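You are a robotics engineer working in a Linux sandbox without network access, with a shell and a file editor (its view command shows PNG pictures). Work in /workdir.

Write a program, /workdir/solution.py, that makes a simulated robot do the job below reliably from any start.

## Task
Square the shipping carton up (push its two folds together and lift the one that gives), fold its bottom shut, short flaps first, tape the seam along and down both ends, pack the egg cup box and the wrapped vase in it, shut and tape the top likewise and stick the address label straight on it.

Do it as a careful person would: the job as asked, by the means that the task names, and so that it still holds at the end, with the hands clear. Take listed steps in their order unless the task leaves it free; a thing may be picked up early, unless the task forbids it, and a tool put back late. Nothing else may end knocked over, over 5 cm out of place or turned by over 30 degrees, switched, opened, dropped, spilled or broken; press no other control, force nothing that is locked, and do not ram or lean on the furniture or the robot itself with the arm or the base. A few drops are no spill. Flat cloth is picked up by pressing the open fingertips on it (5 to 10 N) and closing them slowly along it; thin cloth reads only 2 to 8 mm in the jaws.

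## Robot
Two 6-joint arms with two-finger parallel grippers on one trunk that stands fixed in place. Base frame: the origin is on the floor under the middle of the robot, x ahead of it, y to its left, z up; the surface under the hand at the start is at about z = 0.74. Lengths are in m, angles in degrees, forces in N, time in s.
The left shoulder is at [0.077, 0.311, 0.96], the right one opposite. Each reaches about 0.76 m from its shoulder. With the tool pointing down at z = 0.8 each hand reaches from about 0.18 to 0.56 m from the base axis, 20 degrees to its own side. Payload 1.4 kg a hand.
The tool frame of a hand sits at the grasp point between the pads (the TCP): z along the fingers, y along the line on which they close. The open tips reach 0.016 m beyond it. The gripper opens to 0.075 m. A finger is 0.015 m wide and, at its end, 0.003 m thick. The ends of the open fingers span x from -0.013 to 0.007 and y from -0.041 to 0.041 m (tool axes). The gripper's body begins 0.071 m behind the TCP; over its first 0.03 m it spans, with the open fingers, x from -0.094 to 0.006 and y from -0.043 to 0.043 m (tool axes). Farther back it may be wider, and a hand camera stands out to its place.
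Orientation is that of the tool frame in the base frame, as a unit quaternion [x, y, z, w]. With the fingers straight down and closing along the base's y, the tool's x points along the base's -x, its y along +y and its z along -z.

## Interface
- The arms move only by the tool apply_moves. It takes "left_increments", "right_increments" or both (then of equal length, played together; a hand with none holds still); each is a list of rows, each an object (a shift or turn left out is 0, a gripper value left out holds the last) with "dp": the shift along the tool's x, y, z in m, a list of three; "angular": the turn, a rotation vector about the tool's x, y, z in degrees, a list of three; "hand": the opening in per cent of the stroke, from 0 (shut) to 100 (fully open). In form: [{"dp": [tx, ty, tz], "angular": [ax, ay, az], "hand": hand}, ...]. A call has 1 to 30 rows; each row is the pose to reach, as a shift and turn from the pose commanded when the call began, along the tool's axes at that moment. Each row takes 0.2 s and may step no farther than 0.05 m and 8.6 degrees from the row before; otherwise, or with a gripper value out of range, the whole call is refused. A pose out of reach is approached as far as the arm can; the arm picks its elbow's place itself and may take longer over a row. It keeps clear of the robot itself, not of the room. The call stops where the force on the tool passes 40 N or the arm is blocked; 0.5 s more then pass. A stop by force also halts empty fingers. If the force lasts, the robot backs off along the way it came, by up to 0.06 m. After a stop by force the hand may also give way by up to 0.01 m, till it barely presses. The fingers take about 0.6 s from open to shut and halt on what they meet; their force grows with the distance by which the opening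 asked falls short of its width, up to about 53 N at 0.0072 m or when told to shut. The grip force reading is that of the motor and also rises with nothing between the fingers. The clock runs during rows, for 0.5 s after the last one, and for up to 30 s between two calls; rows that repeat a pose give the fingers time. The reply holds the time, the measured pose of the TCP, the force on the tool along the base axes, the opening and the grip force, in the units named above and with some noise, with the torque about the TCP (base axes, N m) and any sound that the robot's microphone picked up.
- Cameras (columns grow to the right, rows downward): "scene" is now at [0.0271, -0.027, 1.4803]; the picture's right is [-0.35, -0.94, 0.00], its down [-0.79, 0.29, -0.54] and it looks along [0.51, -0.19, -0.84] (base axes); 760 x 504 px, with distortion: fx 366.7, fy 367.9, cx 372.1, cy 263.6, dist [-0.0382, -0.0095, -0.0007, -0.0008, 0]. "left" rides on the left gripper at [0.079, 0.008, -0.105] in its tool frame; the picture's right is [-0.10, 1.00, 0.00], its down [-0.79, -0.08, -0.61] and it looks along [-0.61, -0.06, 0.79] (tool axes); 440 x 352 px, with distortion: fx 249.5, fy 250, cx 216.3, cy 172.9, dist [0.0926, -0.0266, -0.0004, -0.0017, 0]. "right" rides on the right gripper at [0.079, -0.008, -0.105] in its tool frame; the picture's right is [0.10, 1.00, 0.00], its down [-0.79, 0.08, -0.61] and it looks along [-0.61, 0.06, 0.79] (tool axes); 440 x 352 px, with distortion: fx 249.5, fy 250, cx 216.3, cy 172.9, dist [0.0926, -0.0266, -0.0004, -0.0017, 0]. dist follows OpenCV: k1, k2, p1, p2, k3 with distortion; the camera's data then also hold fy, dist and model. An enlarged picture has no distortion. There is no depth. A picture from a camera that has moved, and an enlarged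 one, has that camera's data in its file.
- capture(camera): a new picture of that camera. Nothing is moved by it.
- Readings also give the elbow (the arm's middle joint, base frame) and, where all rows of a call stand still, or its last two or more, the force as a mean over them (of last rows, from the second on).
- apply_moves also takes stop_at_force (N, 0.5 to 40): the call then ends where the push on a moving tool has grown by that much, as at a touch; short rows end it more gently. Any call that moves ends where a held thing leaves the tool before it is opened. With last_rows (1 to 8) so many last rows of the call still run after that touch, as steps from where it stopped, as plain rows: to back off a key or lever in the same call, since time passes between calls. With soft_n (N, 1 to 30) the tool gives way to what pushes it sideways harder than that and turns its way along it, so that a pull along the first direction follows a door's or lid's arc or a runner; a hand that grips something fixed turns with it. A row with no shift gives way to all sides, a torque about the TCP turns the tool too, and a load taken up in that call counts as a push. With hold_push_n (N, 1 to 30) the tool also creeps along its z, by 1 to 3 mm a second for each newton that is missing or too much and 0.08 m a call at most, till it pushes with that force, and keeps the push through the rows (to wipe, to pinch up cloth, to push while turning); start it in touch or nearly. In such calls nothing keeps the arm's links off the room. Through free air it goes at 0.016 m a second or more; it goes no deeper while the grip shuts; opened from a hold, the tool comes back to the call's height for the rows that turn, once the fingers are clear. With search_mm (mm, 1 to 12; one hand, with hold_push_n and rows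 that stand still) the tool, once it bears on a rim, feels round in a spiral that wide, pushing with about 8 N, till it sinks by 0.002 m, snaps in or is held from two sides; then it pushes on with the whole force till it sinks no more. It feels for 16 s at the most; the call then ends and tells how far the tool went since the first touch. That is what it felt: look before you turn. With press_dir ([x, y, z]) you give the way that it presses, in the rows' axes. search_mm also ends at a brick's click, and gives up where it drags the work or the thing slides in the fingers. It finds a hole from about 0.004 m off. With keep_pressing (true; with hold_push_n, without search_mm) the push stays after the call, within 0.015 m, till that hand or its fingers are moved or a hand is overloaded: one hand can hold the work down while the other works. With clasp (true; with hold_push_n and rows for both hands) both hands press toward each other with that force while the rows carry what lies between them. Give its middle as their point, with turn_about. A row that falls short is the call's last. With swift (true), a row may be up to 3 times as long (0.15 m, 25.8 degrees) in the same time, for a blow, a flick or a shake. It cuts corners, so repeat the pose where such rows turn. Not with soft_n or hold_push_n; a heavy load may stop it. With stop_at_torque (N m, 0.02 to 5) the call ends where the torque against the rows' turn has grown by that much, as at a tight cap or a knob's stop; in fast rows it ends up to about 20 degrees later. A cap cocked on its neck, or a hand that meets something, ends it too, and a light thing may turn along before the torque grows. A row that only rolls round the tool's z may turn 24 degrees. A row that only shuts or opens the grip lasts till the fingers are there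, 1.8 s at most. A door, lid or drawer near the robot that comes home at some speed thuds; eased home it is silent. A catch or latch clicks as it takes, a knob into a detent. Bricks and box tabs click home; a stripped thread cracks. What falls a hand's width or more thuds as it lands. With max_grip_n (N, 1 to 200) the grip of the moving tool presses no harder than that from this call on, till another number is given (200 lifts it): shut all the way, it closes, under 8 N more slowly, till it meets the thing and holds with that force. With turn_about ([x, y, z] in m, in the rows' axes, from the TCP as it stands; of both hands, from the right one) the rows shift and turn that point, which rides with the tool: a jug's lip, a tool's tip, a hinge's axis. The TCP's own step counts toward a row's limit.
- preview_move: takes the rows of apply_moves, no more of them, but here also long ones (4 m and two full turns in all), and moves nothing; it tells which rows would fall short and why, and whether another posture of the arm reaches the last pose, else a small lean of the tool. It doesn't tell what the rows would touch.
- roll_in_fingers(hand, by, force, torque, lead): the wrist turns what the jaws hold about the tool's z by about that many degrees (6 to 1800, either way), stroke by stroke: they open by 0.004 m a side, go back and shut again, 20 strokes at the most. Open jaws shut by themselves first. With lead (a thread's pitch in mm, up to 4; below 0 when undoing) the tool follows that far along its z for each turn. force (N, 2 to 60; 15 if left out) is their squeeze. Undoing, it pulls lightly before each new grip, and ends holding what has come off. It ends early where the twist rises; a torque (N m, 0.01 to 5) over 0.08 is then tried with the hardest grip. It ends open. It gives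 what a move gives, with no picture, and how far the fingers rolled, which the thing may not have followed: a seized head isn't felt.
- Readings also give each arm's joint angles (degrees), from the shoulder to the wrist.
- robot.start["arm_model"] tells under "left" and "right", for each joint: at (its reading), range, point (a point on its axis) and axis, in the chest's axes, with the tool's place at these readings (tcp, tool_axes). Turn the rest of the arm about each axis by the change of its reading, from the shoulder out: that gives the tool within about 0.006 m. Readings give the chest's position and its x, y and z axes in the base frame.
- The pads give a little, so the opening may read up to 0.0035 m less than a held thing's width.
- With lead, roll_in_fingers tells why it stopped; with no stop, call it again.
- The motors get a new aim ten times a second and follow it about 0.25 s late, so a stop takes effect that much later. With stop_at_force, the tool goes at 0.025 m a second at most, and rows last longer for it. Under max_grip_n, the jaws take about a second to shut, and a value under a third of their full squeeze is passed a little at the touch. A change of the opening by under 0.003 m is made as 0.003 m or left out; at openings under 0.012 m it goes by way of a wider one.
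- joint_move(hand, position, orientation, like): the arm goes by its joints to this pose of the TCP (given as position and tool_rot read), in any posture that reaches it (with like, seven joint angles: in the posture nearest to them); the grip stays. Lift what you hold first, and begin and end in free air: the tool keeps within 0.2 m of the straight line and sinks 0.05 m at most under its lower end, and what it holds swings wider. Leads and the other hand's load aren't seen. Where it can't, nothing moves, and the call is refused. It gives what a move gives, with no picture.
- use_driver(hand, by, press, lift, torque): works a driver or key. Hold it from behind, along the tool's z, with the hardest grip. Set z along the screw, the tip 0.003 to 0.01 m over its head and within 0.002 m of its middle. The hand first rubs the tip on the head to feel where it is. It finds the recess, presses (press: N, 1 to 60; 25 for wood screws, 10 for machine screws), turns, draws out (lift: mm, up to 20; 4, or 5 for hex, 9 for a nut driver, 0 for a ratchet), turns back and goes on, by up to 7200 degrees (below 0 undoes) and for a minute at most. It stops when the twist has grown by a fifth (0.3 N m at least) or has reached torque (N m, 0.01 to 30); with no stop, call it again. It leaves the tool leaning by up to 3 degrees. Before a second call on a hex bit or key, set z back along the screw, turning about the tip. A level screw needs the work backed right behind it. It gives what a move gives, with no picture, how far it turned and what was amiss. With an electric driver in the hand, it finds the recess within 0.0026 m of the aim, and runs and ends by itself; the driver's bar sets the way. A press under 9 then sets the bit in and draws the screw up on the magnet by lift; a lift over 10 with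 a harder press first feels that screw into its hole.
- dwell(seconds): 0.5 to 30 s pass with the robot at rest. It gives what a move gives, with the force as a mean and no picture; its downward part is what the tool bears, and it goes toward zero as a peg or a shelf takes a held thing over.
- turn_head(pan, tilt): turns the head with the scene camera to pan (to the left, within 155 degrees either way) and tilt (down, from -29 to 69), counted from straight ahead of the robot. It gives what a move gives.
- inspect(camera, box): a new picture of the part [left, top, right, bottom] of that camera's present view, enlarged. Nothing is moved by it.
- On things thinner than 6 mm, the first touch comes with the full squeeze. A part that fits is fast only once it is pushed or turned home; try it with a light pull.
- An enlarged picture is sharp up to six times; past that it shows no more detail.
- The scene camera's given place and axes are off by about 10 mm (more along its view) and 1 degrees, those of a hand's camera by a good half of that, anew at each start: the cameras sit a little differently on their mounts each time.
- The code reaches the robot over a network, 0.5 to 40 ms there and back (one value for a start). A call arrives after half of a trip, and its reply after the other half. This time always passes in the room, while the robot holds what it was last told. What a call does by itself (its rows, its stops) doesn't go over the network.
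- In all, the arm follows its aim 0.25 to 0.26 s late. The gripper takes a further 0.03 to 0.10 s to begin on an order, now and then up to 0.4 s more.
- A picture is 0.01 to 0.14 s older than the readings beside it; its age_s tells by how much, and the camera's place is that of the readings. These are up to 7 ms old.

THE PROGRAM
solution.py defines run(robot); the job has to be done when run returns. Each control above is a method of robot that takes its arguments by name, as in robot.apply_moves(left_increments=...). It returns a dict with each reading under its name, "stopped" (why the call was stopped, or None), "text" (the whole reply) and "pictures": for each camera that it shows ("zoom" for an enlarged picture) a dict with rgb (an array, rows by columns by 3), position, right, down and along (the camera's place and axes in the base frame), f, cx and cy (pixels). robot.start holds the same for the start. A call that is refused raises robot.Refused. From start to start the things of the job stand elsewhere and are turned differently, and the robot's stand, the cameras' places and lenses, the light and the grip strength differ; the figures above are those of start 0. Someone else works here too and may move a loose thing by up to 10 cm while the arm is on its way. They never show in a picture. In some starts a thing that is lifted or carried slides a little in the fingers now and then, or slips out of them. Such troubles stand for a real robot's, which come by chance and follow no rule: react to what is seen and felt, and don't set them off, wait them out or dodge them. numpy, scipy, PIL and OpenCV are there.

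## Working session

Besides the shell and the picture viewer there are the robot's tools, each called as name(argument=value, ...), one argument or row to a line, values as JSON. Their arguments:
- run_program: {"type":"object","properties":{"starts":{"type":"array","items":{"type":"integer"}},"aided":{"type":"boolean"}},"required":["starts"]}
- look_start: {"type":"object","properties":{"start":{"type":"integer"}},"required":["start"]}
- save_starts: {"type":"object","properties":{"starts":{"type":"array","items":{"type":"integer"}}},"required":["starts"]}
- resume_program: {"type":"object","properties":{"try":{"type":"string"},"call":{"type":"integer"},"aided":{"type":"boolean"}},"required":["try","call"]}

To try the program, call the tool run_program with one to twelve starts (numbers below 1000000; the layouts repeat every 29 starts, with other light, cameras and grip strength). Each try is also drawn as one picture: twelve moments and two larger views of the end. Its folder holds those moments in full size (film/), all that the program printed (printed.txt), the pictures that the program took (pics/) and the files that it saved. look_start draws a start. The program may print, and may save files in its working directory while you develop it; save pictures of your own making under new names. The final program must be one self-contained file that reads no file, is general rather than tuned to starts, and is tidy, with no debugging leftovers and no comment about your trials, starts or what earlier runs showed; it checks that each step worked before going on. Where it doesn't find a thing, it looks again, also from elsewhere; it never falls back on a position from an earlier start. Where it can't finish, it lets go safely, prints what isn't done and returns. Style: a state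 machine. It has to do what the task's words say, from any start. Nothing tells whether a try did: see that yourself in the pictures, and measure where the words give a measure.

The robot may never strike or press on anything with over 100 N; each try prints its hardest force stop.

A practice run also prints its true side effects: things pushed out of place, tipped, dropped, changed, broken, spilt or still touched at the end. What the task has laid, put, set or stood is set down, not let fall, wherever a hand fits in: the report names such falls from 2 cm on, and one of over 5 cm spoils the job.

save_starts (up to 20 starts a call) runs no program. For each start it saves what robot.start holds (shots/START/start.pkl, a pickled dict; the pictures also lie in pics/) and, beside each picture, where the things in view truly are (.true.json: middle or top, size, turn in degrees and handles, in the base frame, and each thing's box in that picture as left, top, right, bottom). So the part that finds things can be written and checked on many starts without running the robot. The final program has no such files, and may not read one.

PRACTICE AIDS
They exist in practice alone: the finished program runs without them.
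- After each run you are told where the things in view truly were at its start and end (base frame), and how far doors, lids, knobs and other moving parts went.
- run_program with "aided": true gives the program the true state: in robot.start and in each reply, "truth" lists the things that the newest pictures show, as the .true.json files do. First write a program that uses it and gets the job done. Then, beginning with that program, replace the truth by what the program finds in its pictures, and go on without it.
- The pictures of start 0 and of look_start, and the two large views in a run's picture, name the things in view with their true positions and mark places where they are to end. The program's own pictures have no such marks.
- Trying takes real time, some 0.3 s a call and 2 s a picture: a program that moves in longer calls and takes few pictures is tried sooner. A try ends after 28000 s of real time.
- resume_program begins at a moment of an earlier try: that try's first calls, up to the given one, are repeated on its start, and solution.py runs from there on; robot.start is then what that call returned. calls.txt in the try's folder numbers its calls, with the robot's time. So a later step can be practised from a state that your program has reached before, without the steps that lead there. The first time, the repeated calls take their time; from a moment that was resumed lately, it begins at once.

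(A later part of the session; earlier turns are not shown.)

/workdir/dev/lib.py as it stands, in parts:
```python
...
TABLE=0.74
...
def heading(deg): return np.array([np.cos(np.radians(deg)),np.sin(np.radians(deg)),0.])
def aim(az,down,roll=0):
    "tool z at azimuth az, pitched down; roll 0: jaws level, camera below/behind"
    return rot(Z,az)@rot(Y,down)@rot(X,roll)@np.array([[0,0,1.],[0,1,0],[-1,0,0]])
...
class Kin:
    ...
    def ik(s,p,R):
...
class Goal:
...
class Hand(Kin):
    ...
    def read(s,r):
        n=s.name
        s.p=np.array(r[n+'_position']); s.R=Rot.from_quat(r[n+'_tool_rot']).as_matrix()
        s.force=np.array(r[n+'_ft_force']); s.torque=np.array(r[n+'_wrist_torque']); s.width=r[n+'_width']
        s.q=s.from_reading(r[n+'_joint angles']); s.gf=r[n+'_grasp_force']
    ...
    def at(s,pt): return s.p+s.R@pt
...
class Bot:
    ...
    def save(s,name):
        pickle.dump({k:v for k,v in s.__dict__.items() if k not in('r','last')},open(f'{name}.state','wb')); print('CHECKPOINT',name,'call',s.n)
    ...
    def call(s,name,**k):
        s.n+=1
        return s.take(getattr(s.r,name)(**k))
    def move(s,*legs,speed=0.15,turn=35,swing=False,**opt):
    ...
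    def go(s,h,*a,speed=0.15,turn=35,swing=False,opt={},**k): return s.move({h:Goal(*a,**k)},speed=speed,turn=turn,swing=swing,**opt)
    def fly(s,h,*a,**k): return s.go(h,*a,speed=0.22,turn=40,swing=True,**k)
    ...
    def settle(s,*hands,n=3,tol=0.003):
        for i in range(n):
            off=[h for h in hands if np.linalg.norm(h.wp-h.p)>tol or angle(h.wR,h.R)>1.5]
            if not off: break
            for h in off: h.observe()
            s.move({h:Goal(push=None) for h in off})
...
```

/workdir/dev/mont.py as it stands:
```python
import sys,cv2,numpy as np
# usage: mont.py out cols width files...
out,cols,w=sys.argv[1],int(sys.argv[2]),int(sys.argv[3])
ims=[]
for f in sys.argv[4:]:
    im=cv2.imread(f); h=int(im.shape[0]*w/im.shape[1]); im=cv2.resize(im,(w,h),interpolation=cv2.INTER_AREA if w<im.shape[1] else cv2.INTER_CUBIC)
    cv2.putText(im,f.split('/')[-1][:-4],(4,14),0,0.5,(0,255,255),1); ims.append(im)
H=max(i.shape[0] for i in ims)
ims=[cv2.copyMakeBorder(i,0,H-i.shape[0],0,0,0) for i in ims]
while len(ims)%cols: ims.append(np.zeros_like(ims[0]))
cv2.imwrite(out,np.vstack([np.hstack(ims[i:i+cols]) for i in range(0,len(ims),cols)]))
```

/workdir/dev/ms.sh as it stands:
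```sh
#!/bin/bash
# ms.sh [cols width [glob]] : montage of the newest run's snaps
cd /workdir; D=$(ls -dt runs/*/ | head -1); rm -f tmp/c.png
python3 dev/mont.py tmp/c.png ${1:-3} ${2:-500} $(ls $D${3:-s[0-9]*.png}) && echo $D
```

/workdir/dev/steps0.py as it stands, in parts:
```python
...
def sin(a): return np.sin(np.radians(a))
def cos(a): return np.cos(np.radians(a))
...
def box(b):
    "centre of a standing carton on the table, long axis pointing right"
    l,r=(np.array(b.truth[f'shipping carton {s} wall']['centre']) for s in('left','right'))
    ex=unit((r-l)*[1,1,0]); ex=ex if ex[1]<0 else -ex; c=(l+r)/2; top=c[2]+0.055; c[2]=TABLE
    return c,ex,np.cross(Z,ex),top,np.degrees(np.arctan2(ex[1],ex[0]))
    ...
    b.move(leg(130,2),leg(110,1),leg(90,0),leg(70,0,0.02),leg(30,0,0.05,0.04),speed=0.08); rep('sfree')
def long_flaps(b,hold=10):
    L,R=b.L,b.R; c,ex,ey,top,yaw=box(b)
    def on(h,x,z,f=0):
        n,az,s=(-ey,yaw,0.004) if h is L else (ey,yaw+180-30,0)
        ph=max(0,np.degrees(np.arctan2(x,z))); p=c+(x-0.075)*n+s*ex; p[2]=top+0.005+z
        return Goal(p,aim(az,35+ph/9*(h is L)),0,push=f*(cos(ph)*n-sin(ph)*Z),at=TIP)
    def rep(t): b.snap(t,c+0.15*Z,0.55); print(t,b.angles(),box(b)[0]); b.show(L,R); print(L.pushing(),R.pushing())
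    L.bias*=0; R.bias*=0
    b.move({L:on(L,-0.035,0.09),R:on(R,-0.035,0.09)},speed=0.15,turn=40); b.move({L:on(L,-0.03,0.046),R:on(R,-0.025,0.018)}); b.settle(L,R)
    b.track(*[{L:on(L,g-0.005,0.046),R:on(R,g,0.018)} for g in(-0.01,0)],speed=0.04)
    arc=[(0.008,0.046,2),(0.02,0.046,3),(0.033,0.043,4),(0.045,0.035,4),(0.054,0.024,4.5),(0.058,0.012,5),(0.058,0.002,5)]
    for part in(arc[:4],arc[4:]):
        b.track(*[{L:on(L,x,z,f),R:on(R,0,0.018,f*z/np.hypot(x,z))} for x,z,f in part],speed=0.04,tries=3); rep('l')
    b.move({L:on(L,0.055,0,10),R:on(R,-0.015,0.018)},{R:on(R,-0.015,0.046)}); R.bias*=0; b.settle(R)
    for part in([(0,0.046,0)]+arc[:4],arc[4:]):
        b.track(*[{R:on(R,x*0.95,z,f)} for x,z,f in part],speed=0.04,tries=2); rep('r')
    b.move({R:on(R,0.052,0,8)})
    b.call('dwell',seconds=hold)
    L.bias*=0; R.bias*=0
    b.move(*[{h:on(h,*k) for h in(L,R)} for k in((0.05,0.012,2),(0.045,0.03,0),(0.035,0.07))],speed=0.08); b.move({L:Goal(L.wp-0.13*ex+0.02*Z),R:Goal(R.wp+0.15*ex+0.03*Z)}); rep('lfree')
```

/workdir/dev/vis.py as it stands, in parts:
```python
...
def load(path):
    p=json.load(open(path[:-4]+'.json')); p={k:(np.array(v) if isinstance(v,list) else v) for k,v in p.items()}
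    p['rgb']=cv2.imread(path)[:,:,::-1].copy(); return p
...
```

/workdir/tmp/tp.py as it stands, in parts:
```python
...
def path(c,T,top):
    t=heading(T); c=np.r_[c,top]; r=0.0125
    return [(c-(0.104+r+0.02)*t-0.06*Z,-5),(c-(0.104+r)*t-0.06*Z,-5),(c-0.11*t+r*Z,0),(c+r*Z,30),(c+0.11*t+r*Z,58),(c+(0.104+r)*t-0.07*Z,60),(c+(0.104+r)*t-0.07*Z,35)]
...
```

resume_program(
  try="042_start0",
  call=173,
  aided=true,
)

```text
start 0: the program ran to its end; ended at 402 s after 46 calls; force stops 0; side effects: none; picture: runs/048_start0/film.png
truly, at the start (base frame, m): shipping carton middle [0.418, -0.008, 0.742], turned -100.0 degrees; egg cup box middle [0.435, 0.176, 0.763], turned -57.0 degrees; shipping carton inside top [0.372, 0.001, 0.813], turned -100.0 degrees; wrapped vase middle [0.605, 0.137, 0.762], turned 7.0 degrees; address label middle [0.317, -0.351, 0.815], turned -76.0 degrees; shipping carton back bottom flap middle [0.305, -0.129, 0.751], turned to 0.0 degrees (shut 90.0, open 0.0); shipping carton back wall middle [0.393, -0.146, 0.751], turned to 178.0 degrees (shut 90.0, open 0.0); shipping carton front bottom flap middle [0.331, 0.008, 0.742], turned to 0.0 degrees (shut 90.0, open 0.0); shipping carton left bottom flap middle [0.34, 0.037, 0.748], turned to 0.0 degrees (shut 90.0, open 0.0); shipping carton back top flap middle [0.48, -0.162, 0.751], turned to 0.0 degrees (shut 90.0, open 0.0); label feeder middle [0.342, -0.344, 0.777], turned -76.0 degrees; shipping carton left wall middle [0.424, 0.022, 0.748], turned to 2.0 degrees (shut 90.0, open 0.0); shipping carton front top flap middle [0.506, -0.024, 0.742], turned to 0.0 degrees (shut 90.0, open 0.0); shipping carton left top flap middle [0.507, 0.006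, 0.748], turned to 0.0 degrees (shut 90.0, open 0.0); red tape gun middle [0.593, -0.413, 0.769], turned 114.0 degrees
truly, at the end (base frame, m): shipping carton middle [0.392, 0.008, 0.864], turned -82.0 degrees; egg cup box middle [0.322, 0.5, 0.763], turned -35.0 degrees; shipping carton inside top [0.463, 0.017, 0.911], turned -82.0 degrees; wrapped vase middle [0.516, 0.472, 0.762], turned 25.0 degrees; address label middle [0.317, -0.351, 0.815], turned -76.0 degrees; shipping carton left bottom flap middle [0.453, 0.08, 0.911], turned to 93.3 degrees (shut 90.0, open 0.0); shipping carton left wall middle [0.45, 0.115, 0.864], turned to 87.2 degrees (shut 90.0, open 0.0); shipping carton back bottom flap middle [0.513, 0.018, 0.945], turned to 38.5 degrees (shut 90.0, open 0.0); shipping carton front bottom flap middle [0.393, 0.008, 0.953], turned to 0.3 degrees (shut 90.0, open 0.0); shipping carton right bottom flap middle [0.474, -0.051, 0.914], turned to 89.5 degrees (shut 90.0, open 0.0); shipping carton right wall middle [0.478, -0.087, 0.864], turned to 87.2 degrees (shut 90.0, open 0.0); shipping carton back wall middle [0.535, 0.021, 0.864], turned to 92.8 degrees (shut 90.0, open 0.0); shipping carton left top flap middle [0.45, 0.115, 0.779], turned to -0.0 degrees (shut 90.0, open 0.0); shipping carton right top flap middle [0.478, -0.087, 0.779], turned to -0.0 degrees (shut 90.0, open 0.0); shipping carton front top flap middle [0.393, 0.008, 0.775], turned to 0.4 degrees (shut 90.0, open 0.0); shipping carton back top flap middle [0.535, 0.021, 0.775], turned to 1.1 degrees (shut 90.0, open 0.0)
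truly, parts that move: shipping carton back bottom flap turns from 90 (shut) to 0 (open) degrees: 0 at the start, -1.4 to 77.6 on the way, 38.5 at the end; shipping carton back wall turns from 90 (shut) to 0 (open) degrees: 178 at the start, 90.9 to 178 on the way, 92.8 at the end; shipping carton front bottom flap turns from 90 (shut) to 0 (open) degrees: 0 at the start, -1.5 to 9.8 on the way, 0.3 at the end; shipping carton left bottom flap turns from 90 (shut) to 0 (open) degrees: 0 at the start, 0 to 95.5 on the way, 93.3 at the end; shipping carton back top flap turns from 90 (shut) to 0 (open) degrees: 0 at the start, 0 to 5.7 on the way, 1.1 at the end; shipping carton left wall turns from 90 (shut) to 0 (open) degrees: 2 at the start, 2 to 89.1 on the way, 87.2 at the end; shipping carton front top flap turns from 90 (shut) to 0 (open) degrees: 0 at the start, 0 to 2.5 on the way, 0.4 at the end; shipping carton left top flap turns from 90 (shut) to 0 (open) degrees: 0 at the start, 0 to 0 on the way, -0 at the end
l back B=27 front B=9 left B=92 left wall=87 right B=89 [0.4   0.016 0.74 ]
[188] l [0.448 0.026 0.972] d [2 0 2] [ 0 -1  0] F [4.4 1.7 2.8] w 0.0
[188] r [0.333 0.    0.952] d [-3  2  1] [0 0 1] F [-5.1  2.  -0.1] w 0.0
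[-5.4057  0.4835 -3.1529] [ 4.5384 -1.5519 -0.9092]
l back B=37 front B=1 left B=90 left wall=89 right B=89 [0.4295 0.0125 0.74  ]
[195] l [0.436 0.025 0.938] d [3 1 0] [ 0 -1  0] F [0.7 0.5 0.6] w 0.0
[195] r [ 0.334 -0.002  0.95 ] d [-2  0 -2] [0 0 0] F [-0.6  0.2  0.4] w 0.0
[-0.0493  1.1696  0.8602] [-0.133  -1.2242 -0.2062]
r back B=38 front B=1 left B=90 left wall=88 right B=89 [0.4555 0.0105 0.74  ]
[208] l [0.431 0.036 0.918] d [ -4  11 -18] [4 2 1] F [-0.8  0.8 -0.4] w 0.0
[208] r [ 0.378 -0.002  0.963] d [ 0 -3 -5] [-1  1  0] F [-1.4 -0.2 -0.7] w 0.0
[ 0.1489  0.1476 -0.7646] [ 0.8425 -0.7012 -1.0339]
r back B=38 front B=0 left B=90 left wall=87 right B=89 [0.4675 0.0125 0.74  ]
[214] l [0.431 0.036 0.918] d [ -5  12 -18] [4 2 1] F [-1.2  0.3  0.6] w 0.0
[214] r [0.387 0.    0.935] d [-3 -2  0] [0 1 0] F [0.6 0.2 1.8] w 0.0
[ 0.1646  0.0242 -0.7603] [ 1.0032  1.5179 -2.4863]
lfree back B=38 front B=0 left B=93 left wall=87 right B=89 [0.464 0.014 0.74 ]
[219] l [0.446 0.157 1.018] d [ 0  0 -6] [0 1 0] F [ 0.2  0.3 -1.8] w 0.0
[219] r [ 0.379 -0.151  1.032] d [-2 -2 -1] [1 0 0] F [ 0.1  0.1 -1.8] w 0.0
[-0.2296  1.2798  1.5198] [-0.0967 -1.0365 -1.2043]
CHECKPOINT longs call 219
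```

```bash
cd /workdir; dev/ms.sh 3 500
```

```text
runs/048_start0/
```

View /workdir/tmp/c.png

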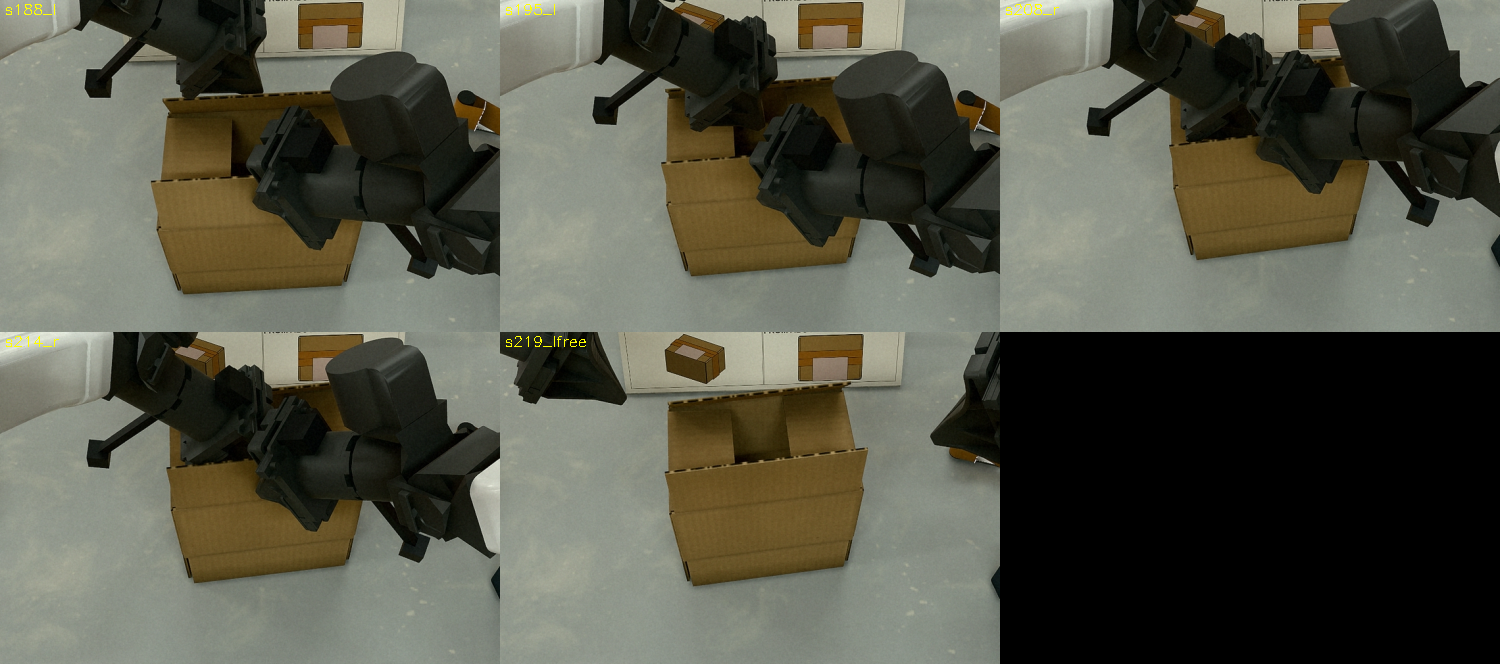

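```bash
cd /workdir; cat > dev/exp.py <<'E'
from lib import *
def run(robot):
    b=Bot(robot); L,R=b.L,b.R; log=[]
    def rec(tag):
        log.append([tag,L.ik(L.cp,L.cR).tolist(),L.q.tolist(),L.at(TIP).tolist(),L.force.tolist(),L.wrench[:3].tolist()])
    for k,(p,az,dn,roll) in enumerate([([0.42,0.42],15,80,0),([0.55,0.42],15,42,0),([0.5,0.36],-60,42,0)]):
        P=np.r_[p,TABLE]; M=aim(az,dn,roll); u=heading(az); v=np.cross(Z,u)
        b.fly(L,P+0.12*Z,M,0,at=TIP); b.go(L,P+0.02*Z,at=TIP); b.settle(L)
        for z in(0.012,0.008,0.004,0,-0.004): b.track({L:Goal(P+z*Z,at=TIP)},speed=0.03); rec(f'{k} z{z}')
        L.bias*=0
        for f in(2,4,6,9,12): b.go(L,P,at=TIP,push=-f*Z); rec(f'{k} f{f}')
        for g in(2,4,0,-2,-4,0): b.go(L,P,at=TIP,push=-12*Z+g*v); rec(f'{k} v{g}')
        b.go(L,P,at=TIP); b.go(L,P+0.12*Z,at=TIP)
    json.dump(log,open('log.json','w'))
E
python3 dev/dry.py
```

```text
dry ok
```

run_program(
  starts=[0,29],
)

```text
start 0: the program ran to its end; ended at 61 s after 66 calls; force stops 0; side effects: none; picture: runs/049_start0/film.png
truly, at the start (base frame, m): shipping carton middle [0.418, -0.008, 0.742], turned -100.0 degrees; egg cup box middle [0.435, 0.176, 0.763], turned -57.0 degrees; shipping carton inside top [0.372, 0.001, 0.813], turned -100.0 degrees; wrapped vase middle [0.605, 0.137, 0.762], turned 7.0 degrees; address label middle [0.317, -0.351, 0.815], turned -76.0 degrees; shipping carton back bottom flap middle [0.305, -0.129, 0.751], turned to 0.0 degrees (shut 90.0, open 0.0); shipping carton back wall middle [0.393, -0.146, 0.751], turned to 178.0 degrees (shut 90.0, open 0.0); shipping carton front bottom flap middle [0.331, 0.008, 0.742], turned to 0.0 degrees (shut 90.0, open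 0.0); shipping carton left bottom flap middle [0.34, 0.037, 0.748], turned to 0.0 degrees (shut 90.0, open 0.0); shipping carton back top flap middle [0.48, -0.162, 0.751], turned to 0.0 degrees (shut 90.0, open 0.0); label feeder middle [0.342, -0.344, 0.777], turned -76.0 degrees; shipping carton left wall middle [0.424, 0.022, 0.748], turned to 2.0 degrees (shut 90.0, open 0.0); shipping carton front top flap middle [0.506, -0.024, 0.742], turned to 0.0 degrees (shut 90.0, open 0.0); shipping carton left top flap middle [0.507, 0.006, 0.748], turned to 0.0 degrees (shut 90.0, open 0.0); red tape gun middle [0.593, -0.413, 0.769], turned 114.0 degrees
truly, at the end (base frame, m): shipping carton middle [0.418, -0.008, 0.742], turned -100.0 degrees; egg cup box middle [0.435, 0.176, 0.763], turned -57.0 degrees; shipping carton inside top [0.372, 0.001, 0.813], turned -100.0 degrees; wrapped vase middle [0.605, 0.137, 0.762], turned 7.0 degrees; address label middle [0.317, -0.351, 0.815], turned -76.0 degrees; shipping carton back bottom flap middle [0.305, -0.129, 0.751], turned to 0.0 degrees (shut 90.0, open 0.0); shipping carton back wall middle [0.393, -0.146, 0.751], turned to 178.0 degrees (shut 90.0, open 0.0); shipping carton front bottom flap middle [0.331, 0.008, 0.742], turned to 0.0 degrees (shut 90.0, open 0.0); shipping carton left bottom flap middle [0.34, 0.037, 0.748], turned to 0.0 degrees (shut 90.0, open 0.0); shipping carton back top flap middle [0.48, -0.162, 0.751], turned to 0.0 degrees (shut 90.0, open 0.0); label feeder middle [0.342, -0.344, 0.777], turned -76.0 degrees; shipping carton left wall middle [0.424, 0.022, 0.748], turned to 2.0 degrees (shut 90.0, open 0.0); shipping carton front top flap middle [0.506, -0.024, 0.742], turned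 to 0.0 degrees (shut 90.0, open 0.0); shipping carton left top flap middle [0.507, 0.006, 0.748], turned to 0.0 degrees (shut 90.0, open 0.0); red tape gun middle [0.593, -0.413, 0.769], turned 114.0 degrees
truly, parts that move: shipping carton back bottom flap turns from 90 (shut) to 0 (open) degrees: 0 at the start, 0 to 0 on the way, 0 at the end; shipping carton back wall turns from 90 (shut) to 0 (open) degrees: 178 at the start, 178 to 178 on the way, 178 at the end; shipping carton front bottom flap turns from 90 (shut) to 0 (open) degrees: 0 at the start, 0 to 0 on the way, 0 at the end; shipping carton left bottom flap turns from 90 (shut) to 0 (open) degrees: 0 at the start, 0 to 0 on the way, 0 at the end; shipping carton back top flap turns from 90 (shut) to 0 (open) degrees: 0 at the start, 0 to 0 on the way, 0 at the end; shipping carton left wall turns from 90 (shut) to 0 (open) degrees: 2 at the start, 2 to 2 on the way, 2 at the end; shipping carton front top flap turns from 90 (shut) to 0 (open) degrees: 0 at the start, 0 to 0 on the way, 0 at the end; shipping carton left top flap turns from 90 (shut) to 0 (open) degrees: 0 at the start, 0 to 0 on the way, 0 at the end
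STOP stopped in row 1 (left hand): the arm was blocked (hand on something outside); the commanded pose is now the measured one
STOP stopped in row 3 (left hand): the arm was blocked (hand on something outside); the commanded pose is now the measured one

start 29: the program ran to its end; ended at 65 s after 65 calls; force stops 0; side effects: none; picture: runs/049_start29/film.png
truly, at the start (base frame, m): shipping carton middle [0.418, -0.008, 0.742], turned -100.0 degrees; egg cup box middle [0.435, 0.176, 0.763], turned -57.0 degrees; shipping carton inside top [0.372, 0.001, 0.813], turned -100.0 degrees; wrapped vase middle [0.605, 0.137, 0.762], turned 7.0 degrees; address label middle [0.317, -0.351, 0.815], turned -76.0 degrees; shipping carton back bottom flap middle [0.305, -0.129, 0.751], turned to 0.0 degrees (shut 90.0, open 0.0); shipping carton left bottom flap middle [0.34, 0.037, 0.748], turned to 0.0 degrees (shut 90.0, open 0.0); shipping carton front bottom flap middle [0.331, 0.008, 0.742], turned to 0.0 degrees (shut 90.0, open 0.0); shipping carton back wall middle [0.393, -0.146, 0.751], turned to 178.0 degrees (shut 90.0, open 0.0); shipping carton left wall middle [0.424, 0.022, 0.748], turned to 2.0 degrees (shut 90.0, open 0.0); label feeder middle [0.342, -0.344, 0.777], turned -76.0 degrees; shipping carton back top flap middle [0.48, -0.162, 0.751], turned to 0.0 degrees (shut 90.0, open 0.0); shipping carton left top flap middle [0.507, 0.006, 0.748], turned to 0.0 degrees (shut 90.0, open 0.0); shipping carton front top flap middle [0.506, -0.024, 0.742], turned to 0.0 degrees (shut 90.0, open 0.0); red tape gun middle [0.593, -0.413, 0.769], turned 114.0 degrees
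truly, at the end (base frame, m): shipping carton middle [0.418, -0.008, 0.742], turned -100.0 degrees; egg cup box middle [0.435, 0.176, 0.763], turned -57.0 degrees; shipping carton inside top [0.372, 0.001, 0.813], turned -100.0 degrees; wrapped vase middle [0.605, 0.137, 0.762], turned 7.0 degrees; address label middle [0.317, -0.351, 0.815], turned -76.0 degrees; shipping carton back bottom flap middle [0.305, -0.129, 0.751], turned to 0.0 degrees (shut 90.0, open 0.0); shipping carton back wall middle [0.393, -0.146, 0.751], turned to 178.0 degrees (shut 90.0, open 0.0); label feeder middle [0.342, -0.344, 0.777], turned -76.0 degrees; shipping carton front bottom flap middle [0.331, 0.008, 0.742], turned to 0.0 degrees (shut 90.0, open 0.0); shipping carton back top flap middle [0.48, -0.162, 0.751], turned to 0.0 degrees (shut 90.0, open 0.0); shipping carton left bottom flap middle [0.34, 0.037, 0.748], turned to 0.0 degrees (shut 90.0, open 0.0); shipping carton left wall middle [0.424, 0.022, 0.748], turned to 2.0 degrees (shut 90.0, open 0.0); shipping carton front top flap middle [0.506, -0.024, 0.742], turned to 0.0 degrees (shut 90.0, open 0.0); shipping carton left top flap middle [0.507, 0.006, 0.748], turned to 0.0 degrees (shut 90.0, open 0.0); red tape gun middle [0.593, -0.413, 0.769], turned 114.0 degrees
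truly, parts that move: shipping carton back bottom flap turns from 90 (shut) to 0 (open) degrees: 0 at the start, 0 to 0 on the way, 0 at the end; shipping carton left bottom flap turns from 90 (shut) to 0 (open) degrees: 0 at the start, 0 to 0 on the way, 0 at the end; shipping carton front bottom flap turns from 90 (shut) to 0 (open) degrees: 0 at the start, 0 to 0 on the way, 0 at the end; shipping carton back wall turns from 90 (shut) to 0 (open) degrees: 178 at the start, 178 to 178 on the way, 178 at the end; shipping carton left wall turns from 90 (shut) to 0 (open) degrees: 2 at the start, 2 to 2 on the way, 2 at the end; shipping carton back top flap turns from 90 (shut) to 0 (open) degrees: 0 at the start, 0 to 0 on the way, 0 at the end; shipping carton left top flap turns from 90 (shut) to 0 (open) degrees: 0 at the start, 0 to 0 on the way, 0 at the end; shipping carton front top flap turns from 90 (shut) to 0 (open) degrees: 0 at the start, 0 to 0 on the way, 0 at the end
STOP stopped in row 1 (left hand): the arm was blocked (hand on something outside); the commanded pose is now the measured one
STOP stopped in row 3 (left hand): the arm was blocked (hand on something outside); the commanded pose is now the measured one
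STOP stopped in row 3 (left hand): the arm was blocked (hand on something outside); the commanded pose is now the measured one
STOP stopped in row 3 (left hand): the arm was blocked (hand on something outside); the commanded pose is now the measured one
STOP stopped in row 3 (left hand): the arm was blocked (hand on something outside); the commanded pose is now the measured one
STOP stopped in row 3 (left hand): the arm was blocked (hand on something outside); the commanded pose is now the measured one
STOP stopped in row 3 (left hand): the arm was blocked (hand on something outside); the commanded pose is now the measured one
```

```bash
cd /workdir; cat > tmp/fr.py <<'E'
import sys; sys.path.insert(0,'dev')
from lib import *
np.set_printoptions(precision=1)
A,B=[json.load(open(f'runs/{r}/log.json')) for r in('049_start0','049_start29')]
for a,b in zip(A,B): print(a[0].ljust(9),np.array(a[1])-a[2],(np.array(a[3])-[0.4,0.4,0.74])*1000,a[4],'|',(np.array(b[3])-[0.4,0.4,0.74])*1000)
E
python3 tmp/fr.py
```

```text
0 z0.012  [ 0.1  1.   0.4 -1.1  0.5  0.1] [23.7 21.4 14.7] [-0.8, 1.3, 2.0] | [18.2 20.4 16.8]
0 z0.008  [ 0.   1.1  0.5 -0.8  0.6  0.3] [21.8 20.7  8.7] [-1.0, -0.7, -0.1] | [25.5 22.7 12.8]
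0 z0.004  [ 0.   1.3  0.1 -0.3  0.7  0.6] [20.7 20.1  4.5] [0.1, -0.3, 0.6] | [20.8 20.3  2.4]
0 z0      [ 0.1  1.3 -0.7 -0.4  0.7  0.8] [18.5 19.6 -0.5] [-1.8, -0.2, 1.0] | [19.7 19.5  1. ]
0 z-0.004 [ 0.   1.7 -0.6 -1.4  0.7  0.9] [18.6 19.9 -0.7] [-3.3, -0.6, 4.6] | [20.2 20.6 -0.7]
0 f2      [ 0.   0.  -0.1  0.3  0.7  0.7] [18.5 20.  -0.3] [0.2, -0.8, 2.5] | [20.3 19.9 -0.3]
0 f4      [0.  0.5 0.1 0.3 0.7 0.7] [18.3 19.9 -0.4] [1.7, 0.0, 2.2] | [20.2 19.6 -0.4]
0 f6      [0.1 0.9 0.5 0.2 0.6 0.7] [18.3 19.5 -0.6] [-0.8, -0.3, 3.3] | [20.  20.1 -0.6]
0 f9      [0.1 1.7 0.8 0.4 0.6 0.7] [18.1 19.6 -0.8] [0.5, -0.1, 5.5] | [20.  19.2 -1. ]
0 f12     [0.1 2.5 1.2 0.4 0.6 0.7] [18.  19.3 -1. ] [-0.2, 0.2, 8.2] | [19.4 19.9 -1.2]
0 v2      [0.6 2.5 1.1 0.2 2.6 1.1] [17.6 20.6 -1.1] [1.6, -3.1, 7.2] | [19.2 21.2 -1. ]
0 v4      [ 1.   2.5  1.1 -0.1  4.6  1.6] [17.4 21.1 -1.1] [1.2, -3.0, 8.7] | [18.7 21.9 -1.2]
0 v0      [0.2 2.5 1.2 0.4 0.6 0.7] [18.  19.  -1.1] [0.9, -0.4, 9.4] | [19.7 19.3 -1.1]
0 v-2     [-0.2  2.5  1.2  0.5 -1.2  0.2] [18.6 17.2 -0.9] [-0.7, 1.3, 8.9] | [20.  17.5 -0.9]
0 v-4     [-0.7  2.5  1.3  0.7 -3.  -0.3] [19.1 16.4 -1. ] [-1.1, 2.3, 9.2] | [20.2 17.2 -1.1]
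0 v0      [0.1 2.5 1.2 0.3 0.7 0.6] [17.9 19.4 -1. ] [0.3, -0.9, 7.8] | [19.5 19.4 -1.2]
1 z0.012  [-0.2  1.3  0.2 -1.4 -0.4 -0.2] [147.7  18.8  11.8] [-0.1, -0.3, 1.2] | [151.9  19.5  14.9]
1 z0.008  [-0.1  1.3 -0.1 -1.3 -0.2 -0.4] [149.1  19.9   7.6] [-0.7, -0.3, 0.8] | [151.7  19.7  10.3]
1 z0.004  [-0.2  1.3 -0.5 -0.9 -0.1 -0.5] [150.   20.6   4.1] [-0.3, -0.4, 0.7] | [151.4  19.5   5.5]
1 z0      [-0.3  1.3 -1.  -1.   0.1 -0.7] [148.7  20.5  -0.5] [-3.4, -0.2, 2.7] | [149.6  19.7  -0.3]
1 z-0.004 [-0.3  2.  -1.2 -1.5  0.1 -0.6] [149.5  19.3  -0.6] [-5.0, 0.1, 5.0] | [150.1  19.7  -0.7]
1 f2      [-0.1 -0.1 -0.3  2.5  0.3 -0.5] [148.9  20.8  -0.4] [-2.1, -0.4, 2.7] | [149.4  20.9  -0.5]
1 f4      [-0.   0.6  0.2  4.1  0.3 -0.5] [148.7  20.1  -0.9] [-1.5, 0.1, 4.2] | [148.9  21.   -0.9]
1 f6      [-0.   1.3  0.8  5.5  0.2 -0.5] [148.2  20.1  -1.4] [-2.0, 1.0, 6.3] | [148.3  20.9  -1.4]
1 f9      [-0.1  2.2  1.5  8.   0.2 -0.5] [147.2  20.4  -2.4] [-0.2, -0.1, 6.5] | [148.   20.2  -1.9]
1 f12     [-0.1  3.3  2.  10.4  0.2 -0.4] [145.8  19.8  -3.7] [2.7, 0.3, 8.4] | [149.2  20.6  -0.7]
1 v2      [-0.  -0.  -0.   0.1 -0.1  0. ] [148.6  21.5  -0.6] [-2.2, 0.1, 2.8] | [149.3  21.   -0.6]
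1 v4      [-0.  -0.   0.1 -0.   0.   0. ] [148.2  22.3  -0.8] [-1.9, 0.7, 2.5] | [149.   21.5  -0.5]
1 v0      [-0.3  4.1  2.1 10.3  0.7 -0.6] [145.8  18.6  -4.1] [-0.5, -0.3, 11.2] | [149.5  19.6  -0.6]
1 v-2     [-0.9  4.1  2.2 10.1 -1.2 -1. ] [145.9  17.   -4.1] [-2.2, 2.1, 11.9] | [149.9  18.4  -1. ]
1 v-4     [-1.5  4.1  2.2 10.  -3.2 -1.4] [146.3  16.3  -4. ] [-1.6, 2.9, 11.9] | [150.   18.2  -0.9]
1 v0      [-0.3  4.1  2.2 10.1  0.6 -0.5] [145.6  18.5  -4.1] [-0.2, -0.3, 12.4] | [149.6  20.   -0.7]
2 z0.012  [-0.1  1.3 -0.2 -1.4 -0.6 -0.7] [105.1 -38.6  19.4] [-0.9, -0.1, 0.4] | [104.3 -38.3  17.7]
2 z0.008  [-0.1  1.1  0.2 -1.5 -0.  -0.7] [ 97.5 -40.8   5.6] [0.1, -0.2, -0.1] | [100.9 -39.8   7.7]
2 z0.004  [-0.1  1.2 -0.4 -1.8  0.5 -0.7] [ 98.2 -41.    4.1] [-1.9, -0.7, 1.3] | [101.1 -39.1   5.8]
2 z0      [-0.2  1.1 -0.7 -2.   0.6 -0.6] [ 98.4 -40.7  -0.5] [-2.0, -0.7, 2.1] | [ 98.6 -39.9  -0.4]
2 z-0.004 [-0.3  1.6 -0.7 -2.7  0.7 -0.5] [ 98.5 -40.6  -0.6] [-2.8, -0.8, 2.2] | [ 98.8 -41.1  -0.8]
2 f2      [-0.2  0.1 -0.1  0.5  2.  -0.5] [ 98.3 -41.1  -0.3] [0.2, 1.0, 1.9] | [ 98.7 -41.4  -0.5]
2 f4      [-0.2  0.6  0.2  0.7  3.  -0.5] [ 97.8 -41.   -0.9] [-0.1, -1.1, 2.6] | [ 98.3 -41.6  -0.7]
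2 f6      [-0.2  1.2  0.5  1.   4.  -0.4] [ 97.4 -40.5  -1.6] [1.2, 0.0, 5.6] | [ 97.6 -40.8  -1.3]
2 f9      [-0.3  2.1  1.   1.5  5.7 -0.5] [ 96.6 -39.6  -2. ] [1.1, -1.2, 6.5] | [ 97.3 -40.5  -2.4]
2 f12     [-0.2  2.9  1.4  1.8  7.4 -0.5] [ 96.1 -40.1  -2.5] [0.9, -1.2, 9.6] | [ 96.7 -41.1  -2.7]
2 v2      [-0.   2.6  1.  -0.6  7.7 -0.1] [ 97.  -39.1  -2.5] [-2.2, -2.0, 8.5] | [ 97.5 -39.8  -2.4]
2 v4      [ 0.2  2.4  0.4 -3.1  8.2  0.4] [ 97.4 -38.6  -2.5] [-2.6, -2.8, 10.0] | [ 97.9 -38.6  -2.4]
2 v0      [-0.2  3.   1.4  1.8  7.4 -0.5] [ 96.4 -40.2  -2.5] [1.8, -0.1, 10.7] | [ 96.4 -41.2  -2.6]
2 v-2     [-0.2  3.3  2.   4.   6.9 -0.9] [ 95.  -42.3  -2.4] [2.6, 0.4, 10.7] | [ 95.8 -42.2  -2.7]
2 v-4     [-0.4  3.6  2.6  6.5  6.5 -1.4] [ 94.6 -42.8  -2.4] [2.6, 2.7, 11.0] | [ 95.2 -42.5  -2.8]
2 v0      [-0.2  3.   1.4  1.7  7.3 -0.5] [ 95.8 -40.3  -2.5] [1.3, -1.4, 9.1] | [ 95.8 -40.8  -2.7]
```

```bash
cd /workdir
cat > dev/exp.py <<'E'
from lib import *
from steps0 import *
def run(robot):
    b=Bot(robot,'/workdir/runs/042_start0/shorts.state'); L,R=b.L,b.R
    c,ex,ey,top,yaw=box(b)
    def on(h,x,z,f=0):
        n,az=(-ey,yaw) if h is L else (ey,yaw+180-30)
        p=c+(x-0.075)*n; p[2]=top+z
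        return Goal(p,aim(az,35),0,push=f*n,at=TIP)
    def rep(t):
        b.snap(t,c+0.15*Z,0.45); c2,e2,n2,_,y2=box(b); print(t,b.angles(),c2,round(y2),'tilt',b.truth['shipping carton']['tilt'],'L',(L.at(TIP)-c2)@n2,'R',(R.at(TIP)-c2)@n2,L.at(TIP)[2],R.at(TIP)[2],L.pushing(),R.pushing())
        b.hsnap(t,'right')
    L.bias*=0; R.bias*=0
    b.move({L:on(L,-0.045,0.1),R:on(R,-0.035,0.1)},speed=0.15,turn=40); b.move({L:on(L,-0.045,0.05),R:on(R,-0.025,0.0)}); b.settle(L,R)
    b.track({R:on(R,0,0)},{R:on(R,0.012,0)},speed=0.03); rep('rpush')
    b.go(R,R.wp-0.035*ey); b.track({L:on(L,-0.01,0.05)},{L:on(L,0,0.05)},speed=0.03); rep('lpush')
    b.move({L:on(L,-0.01,0.05),R:on(R,0,0.05)},speed=0.04); L.bias*=0; R.bias*=0
    for f in(1.5,3,4.5): b.move({L:on(L,-0.006,0.05,f),R:on(R,0,0.05,f)},speed=0.04); rep(f'f{f}')
E
python3 dev/dry.py 2>&1 | grep  '^line\|dry\|Err'
```

```text
line 14 left margin 5 [0.5318 0.0338 1.0232] [-18.  51.  30.  71. -50.  54.]
dry ok
```

resume_program(
  try="042_start0",
  call=173,
  aided=true,
)

```text
start 0: the program ran to its end; ended at 368 s after 22 calls; force stops 0; side effects: pot carton front bottom is still touched; pot carton back bottom is still touched; picture: runs/050_start0/film.png
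truly, at the start (base frame, m): shipping carton middle [0.418, -0.008, 0.742], turned -100.0 degrees; egg cup box middle [0.435, 0.176, 0.763], turned -57.0 degrees; shipping carton inside top [0.372, 0.001, 0.813], turned -100.0 degrees; wrapped vase middle [0.605, 0.137, 0.762], turned 7.0 degrees; address label middle [0.317, -0.351, 0.815], turned -76.0 degrees; shipping carton back bottom flap middle [0.305, -0.129, 0.751], turned to 0.0 degrees (shut 90.0, open 0.0); shipping carton back wall middle [0.393, -0.146, 0.751], turned to 178.0 degrees (shut 90.0, open 0.0); shipping carton front bottom flap middle [0.331, 0.008, 0.742], turned to 0.0 degrees (shut 90.0, open 0.0); shipping carton left bottom flap middle [0.34, 0.037, 0.748], turned to 0.0 degrees (shut 90.0, open 0.0); shipping carton back top flap middle [0.48, -0.162, 0.751], turned to 0.0 degrees (shut 90.0, open 0.0); label feeder middle [0.342, -0.344, 0.777], turned -76.0 degrees; shipping carton left wall middle [0.424, 0.022, 0.748], turned to 2.0 degrees (shut 90.0, open 0.0); shipping carton front top flap middle [0.506, -0.024, 0.742], turned to 0.0 degrees (shut 90.0, open 0.0); shipping carton left top flap middle [0.507, 0.006, 0.748], turned to 0.0 degrees (shut 90.0, open 0.0); red tape gun middle [0.593, -0.413, 0.769], turned 114.0 degrees
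truly, at the end (base frame, m): shipping carton middle [0.343, 0.012, 0.864], turned -85.0 degrees; egg cup box middle [0.322, 0.5, 0.763], turned -35.0 degrees; shipping carton inside top [0.415, 0.018, 0.911], turned -85.0 degrees; wrapped vase middle [0.516, 0.472, 0.762], turned 25.0 degrees; address label middle [0.317, -0.351, 0.815], turned -76.0 degrees; shipping carton back bottom flap middle [0.483, 0.017, 0.953], turned to 6.0 degrees (shut 90.0, open 0.0); shipping carton front bottom flap middle [0.346, 0.012, 0.953], turned to 3.6 degrees (shut 90.0, open 0.0); shipping carton left bottom flap middle [0.408, 0.08, 0.911], turned to 93.1 degrees (shut 90.0, open 0.0); shipping carton back wall middle [0.487, 0.017, 0.864], turned to 92.8 degrees (shut 90.0, open 0.0); shipping carton right bottom flap middle [0.422, -0.051, 0.911], turned to 93.6 degrees (shut 90.0, open 0.0); shipping carton left wall middle [0.407, 0.116, 0.864], turned to 87.2 degrees (shut 90.0, open 0.0); shipping carton right wall middle [0.424, -0.087, 0.864], turned to 87.2 degrees (shut 90.0, open 0.0); shipping carton back top flap middle [0.487, 0.017, 0.775], turned to 0.3 degrees (shut 90.0, open 0.0); shipping carton front top flap middle [0.344, 0.012, 0.775], turned to 1.5 degrees (shut 90.0, open 0.0); shipping carton left top flap middle [0.407, 0.116, 0.779], turned to -0.0 degrees (shut 90.0, open 0.0); shipping carton right top flap middle [0.423, -0.087, 0.779], turned to -0.0 degrees (shut 90.0, open 0.0)
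truly, parts that move: shipping carton back bottom flap turns from 90 (shut) to 0 (open) degrees: 0 at the start, -1.4 to 6 on the way, 6 at the end; shipping carton back wall turns from 90 (shut) to 0 (open) degrees: 178 at the start, 92.8 to 178 on the way, 92.8 at the end; shipping carton front bottom flap turns from 90 (shut) to 0 (open) degrees: 0 at the start, -1.5 to 3.6 on the way, 3.6 at the end; shipping carton left bottom flap turns from 90 (shut) to 0 (open) degrees: 0 at the start, 0 to 95.5 on the way, 93.1 at the end; shipping carton back top flap turns from 90 (shut) to 0 (open) degrees: 0 at the start, 0 to 0.6 on the way, 0.3 at the end; shipping carton left wall turns from 90 (shut) to 0 (open) degrees: 2 at the start, 2 to 87.2 on the way, 87.2 at the end; shipping carton front top flap turns from 90 (shut) to 0 (open) degrees: 0 at the start, 0 to 2 on the way, 1.5 at the end; shipping carton left top flap turns from 90 (shut) to 0 (open) degrees: 0 at the start, 0 to 0 on the way, -0 at the end
rpush back B=-1 front B=-1 left B=93 left wall=87 right B=93 [0.4235 0.016  0.74  ] -86 tilt 90 L 0.11164297285422439 R -0.07282854392713148 0.9668335818580307 0.9197300631825733 [0.4192 1.2703 1.1277] [ 0.4538 -0.9386 -0.9088]
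lpush back B=1 front B=-1 left B=93 left wall=87 right B=93 [0.417  0.0145 0.74  ] -85 tilt 90 L 0.07817139222753594 R -0.09721286739352643 0.9735694396892614 0.9241273547870104 [0.0133 0.346  0.1098] [ 0.9007  0.9208 -2.4088]
f1.5 back B=2 front B=0 left B=93 left wall=87 right B=93 [0.416  0.0145 0.74  ] -85 tilt 90 L 0.07886417709342146 R -0.07153030943853429 0.970091882876761 0.9736430467319075 [-1.1392 -0.3837  0.0349] [ 2.1758  1.4475 -1.8221]
f3 back B=4 front B=1 left B=93 left wall=87 right B=93 [0.416  0.0145 0.74  ] -85 tilt 90 L 0.0759694867196798 R -0.06887781691690281 0.9697897659374006 0.9757590349147895 [-2.6292  0.3009 -0.0742] [ 3.1521  1.1278 -1.7317]
f4.5 back B=6 front B=3 left B=93 left wall=87 right B=93 [0.4155 0.0145 0.74  ] -85 tilt 90 L 0.07356872685321603 R -0.06429708682859109 0.9693199020301182 0.978890731923087 [-3.6137  0.1712 -0.1914] [ 3.99    0.6162 -1.7574]
```

```bash
cd /workdir; dev/ms.sh 4 450
```

```text
runs/050_start0/
```

View /workdir/tmp/c.png

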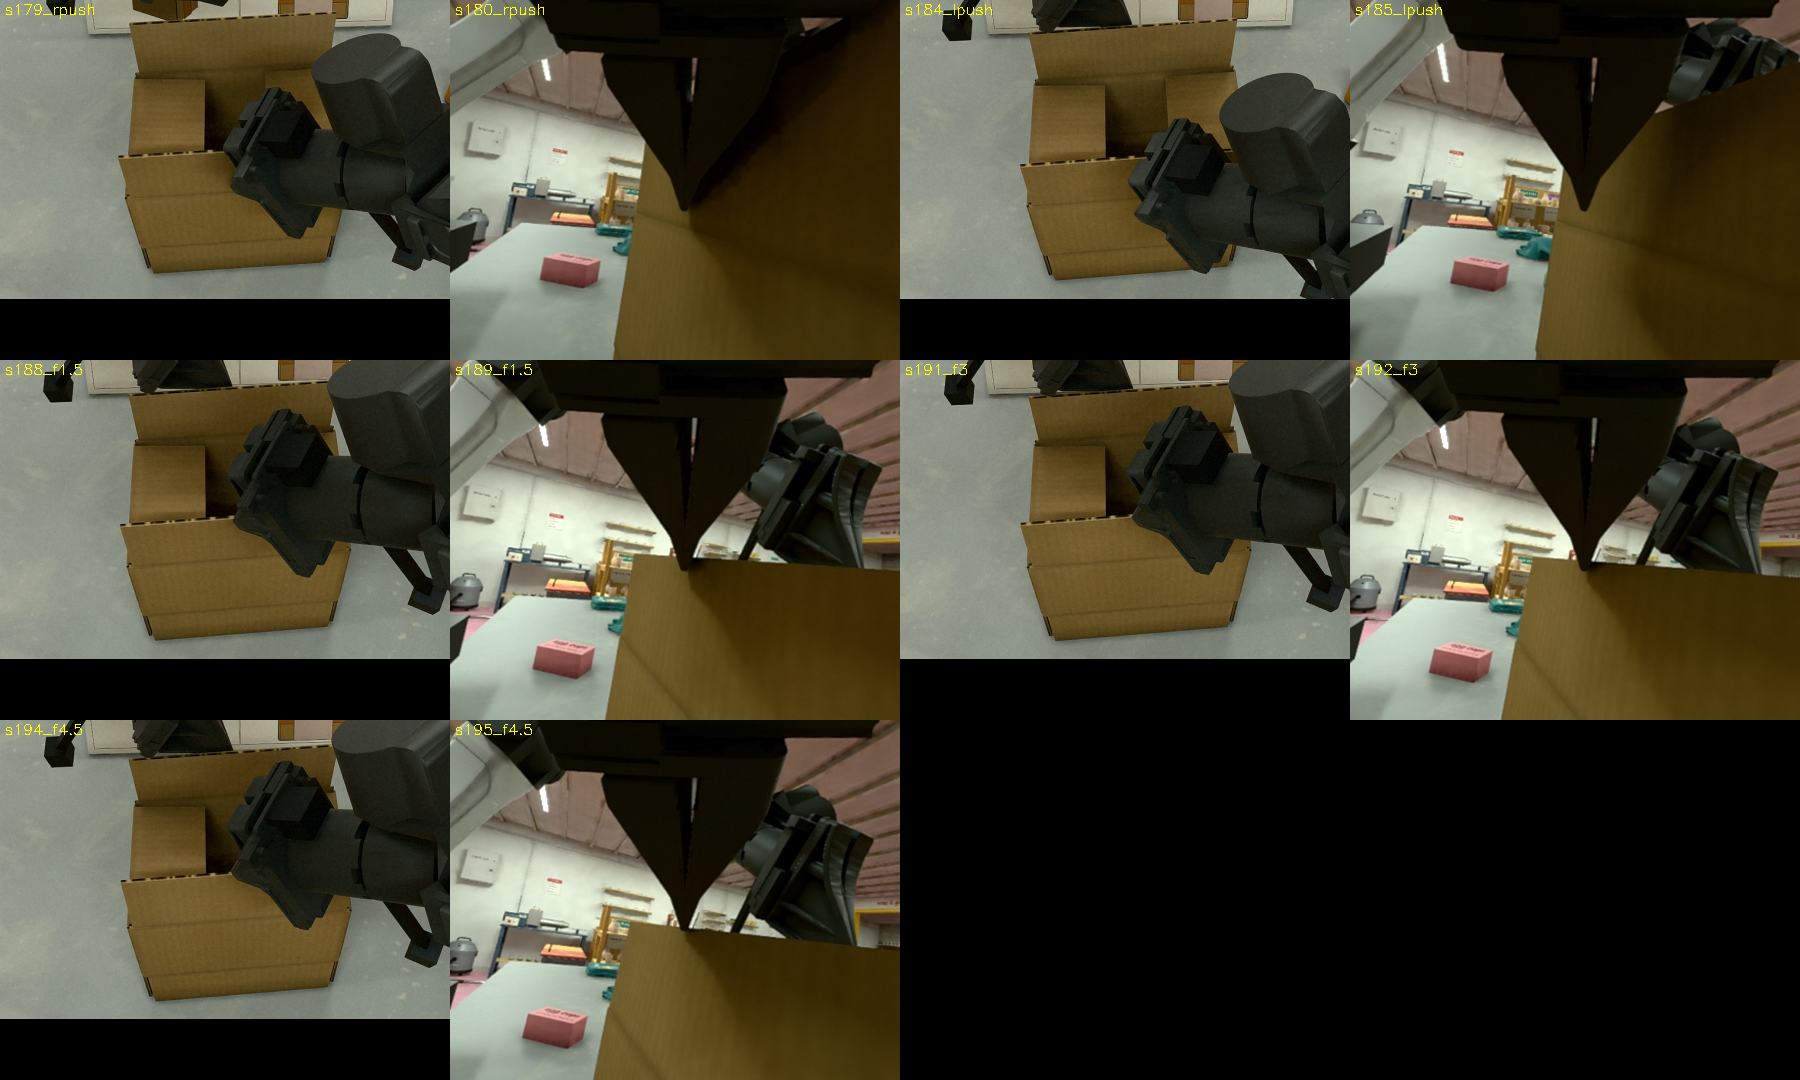

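```bash
cd /workdir; python3 - <<'E'
s=open('/workdir/dev/steps0.py').read()
j=s.index('def long_flaps')
new='''def long_flaps(b,hold=10):
    L,R=b.L,b.R; c,ex,ey,top,yaw=box(b)
    def on(x,z,f=0):
        out={}; ph=max(0,np.degrees(np.arctan2(x,z)))
        for h,n,az,s,thick in((L,-ey,yaw,0.004,0.005*cos(ph)),(R,ey,yaw+180-30,0,0)):
            p=c+(x-0.075-thick)*n+s*ex; p[2]=top+0.003+z
            out[h]=Goal(p,aim(az,35),0,push=f*(cos(ph)*n-sin(ph)*Z),at=TIP)
        return out
    def rep(t='l'):
        b.snap(t,c+0.15*Z,0.55); c2,e2,n2,_,y2=box(b); print(t,b.angles(),c2,round(y2),'tilt',b.truth['shipping carton']['tilt'],*[np.round([(h.at(TIP)-c2)@n2,h.at(TIP)[2]-top],3) for h in(L,R)],L.pushing().round(1),R.pushing().round(1))
    L.bias*=0; R.bias*=0
    b.move(on(-0.03,0.09),speed=0.15,turn=40); b.move(on(-0.025,0.046)); b.settle(L,R)
    b.track(on(-0.01,0.046),on(0,0.046),speed=0.04)
    arc=[(0.008,0.046,3),(0.02,0.045,5),(0.032,0.041,5.5),(0.043,0.032,5.5),(0.05,0.022,5.5),(0.053,0.011,5.5),(0.053,0.002,6)]
    b.track(*[on(*k) for k in arc],speed=0.04,tries=2,each=rep)
    b.move(on(0.053,0,8)); rep()
    b.call('dwell',seconds=hold)
    L.bias*=0; R.bias*=0
    b.move(*[on(*k) for k in((0.05,0.012,2),(0.045,0.03,0),(0.035,0.07))],speed=0.08); b.move({L:Goal(L.wp-0.13*ex+0.02*Z),R:Goal(R.wp+0.15*ex+0.03*Z)}); rep('lfree')
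'''
open('/workdir/dev/steps0.py','w').write(s[:j]+new)
E
cat > dev/exp.py <<'E'
from lib import *
from steps0 import *
def run(robot):
    b=Bot(robot,'/workdir/runs/042_start0/shorts.state'); L,R=b.L,b.R
    long_flaps(b); b.save('longs')
E
python3 dev/dry.py 2>&1 | grep  '^line\|dry\|Err'
```

```text
dry ok
```

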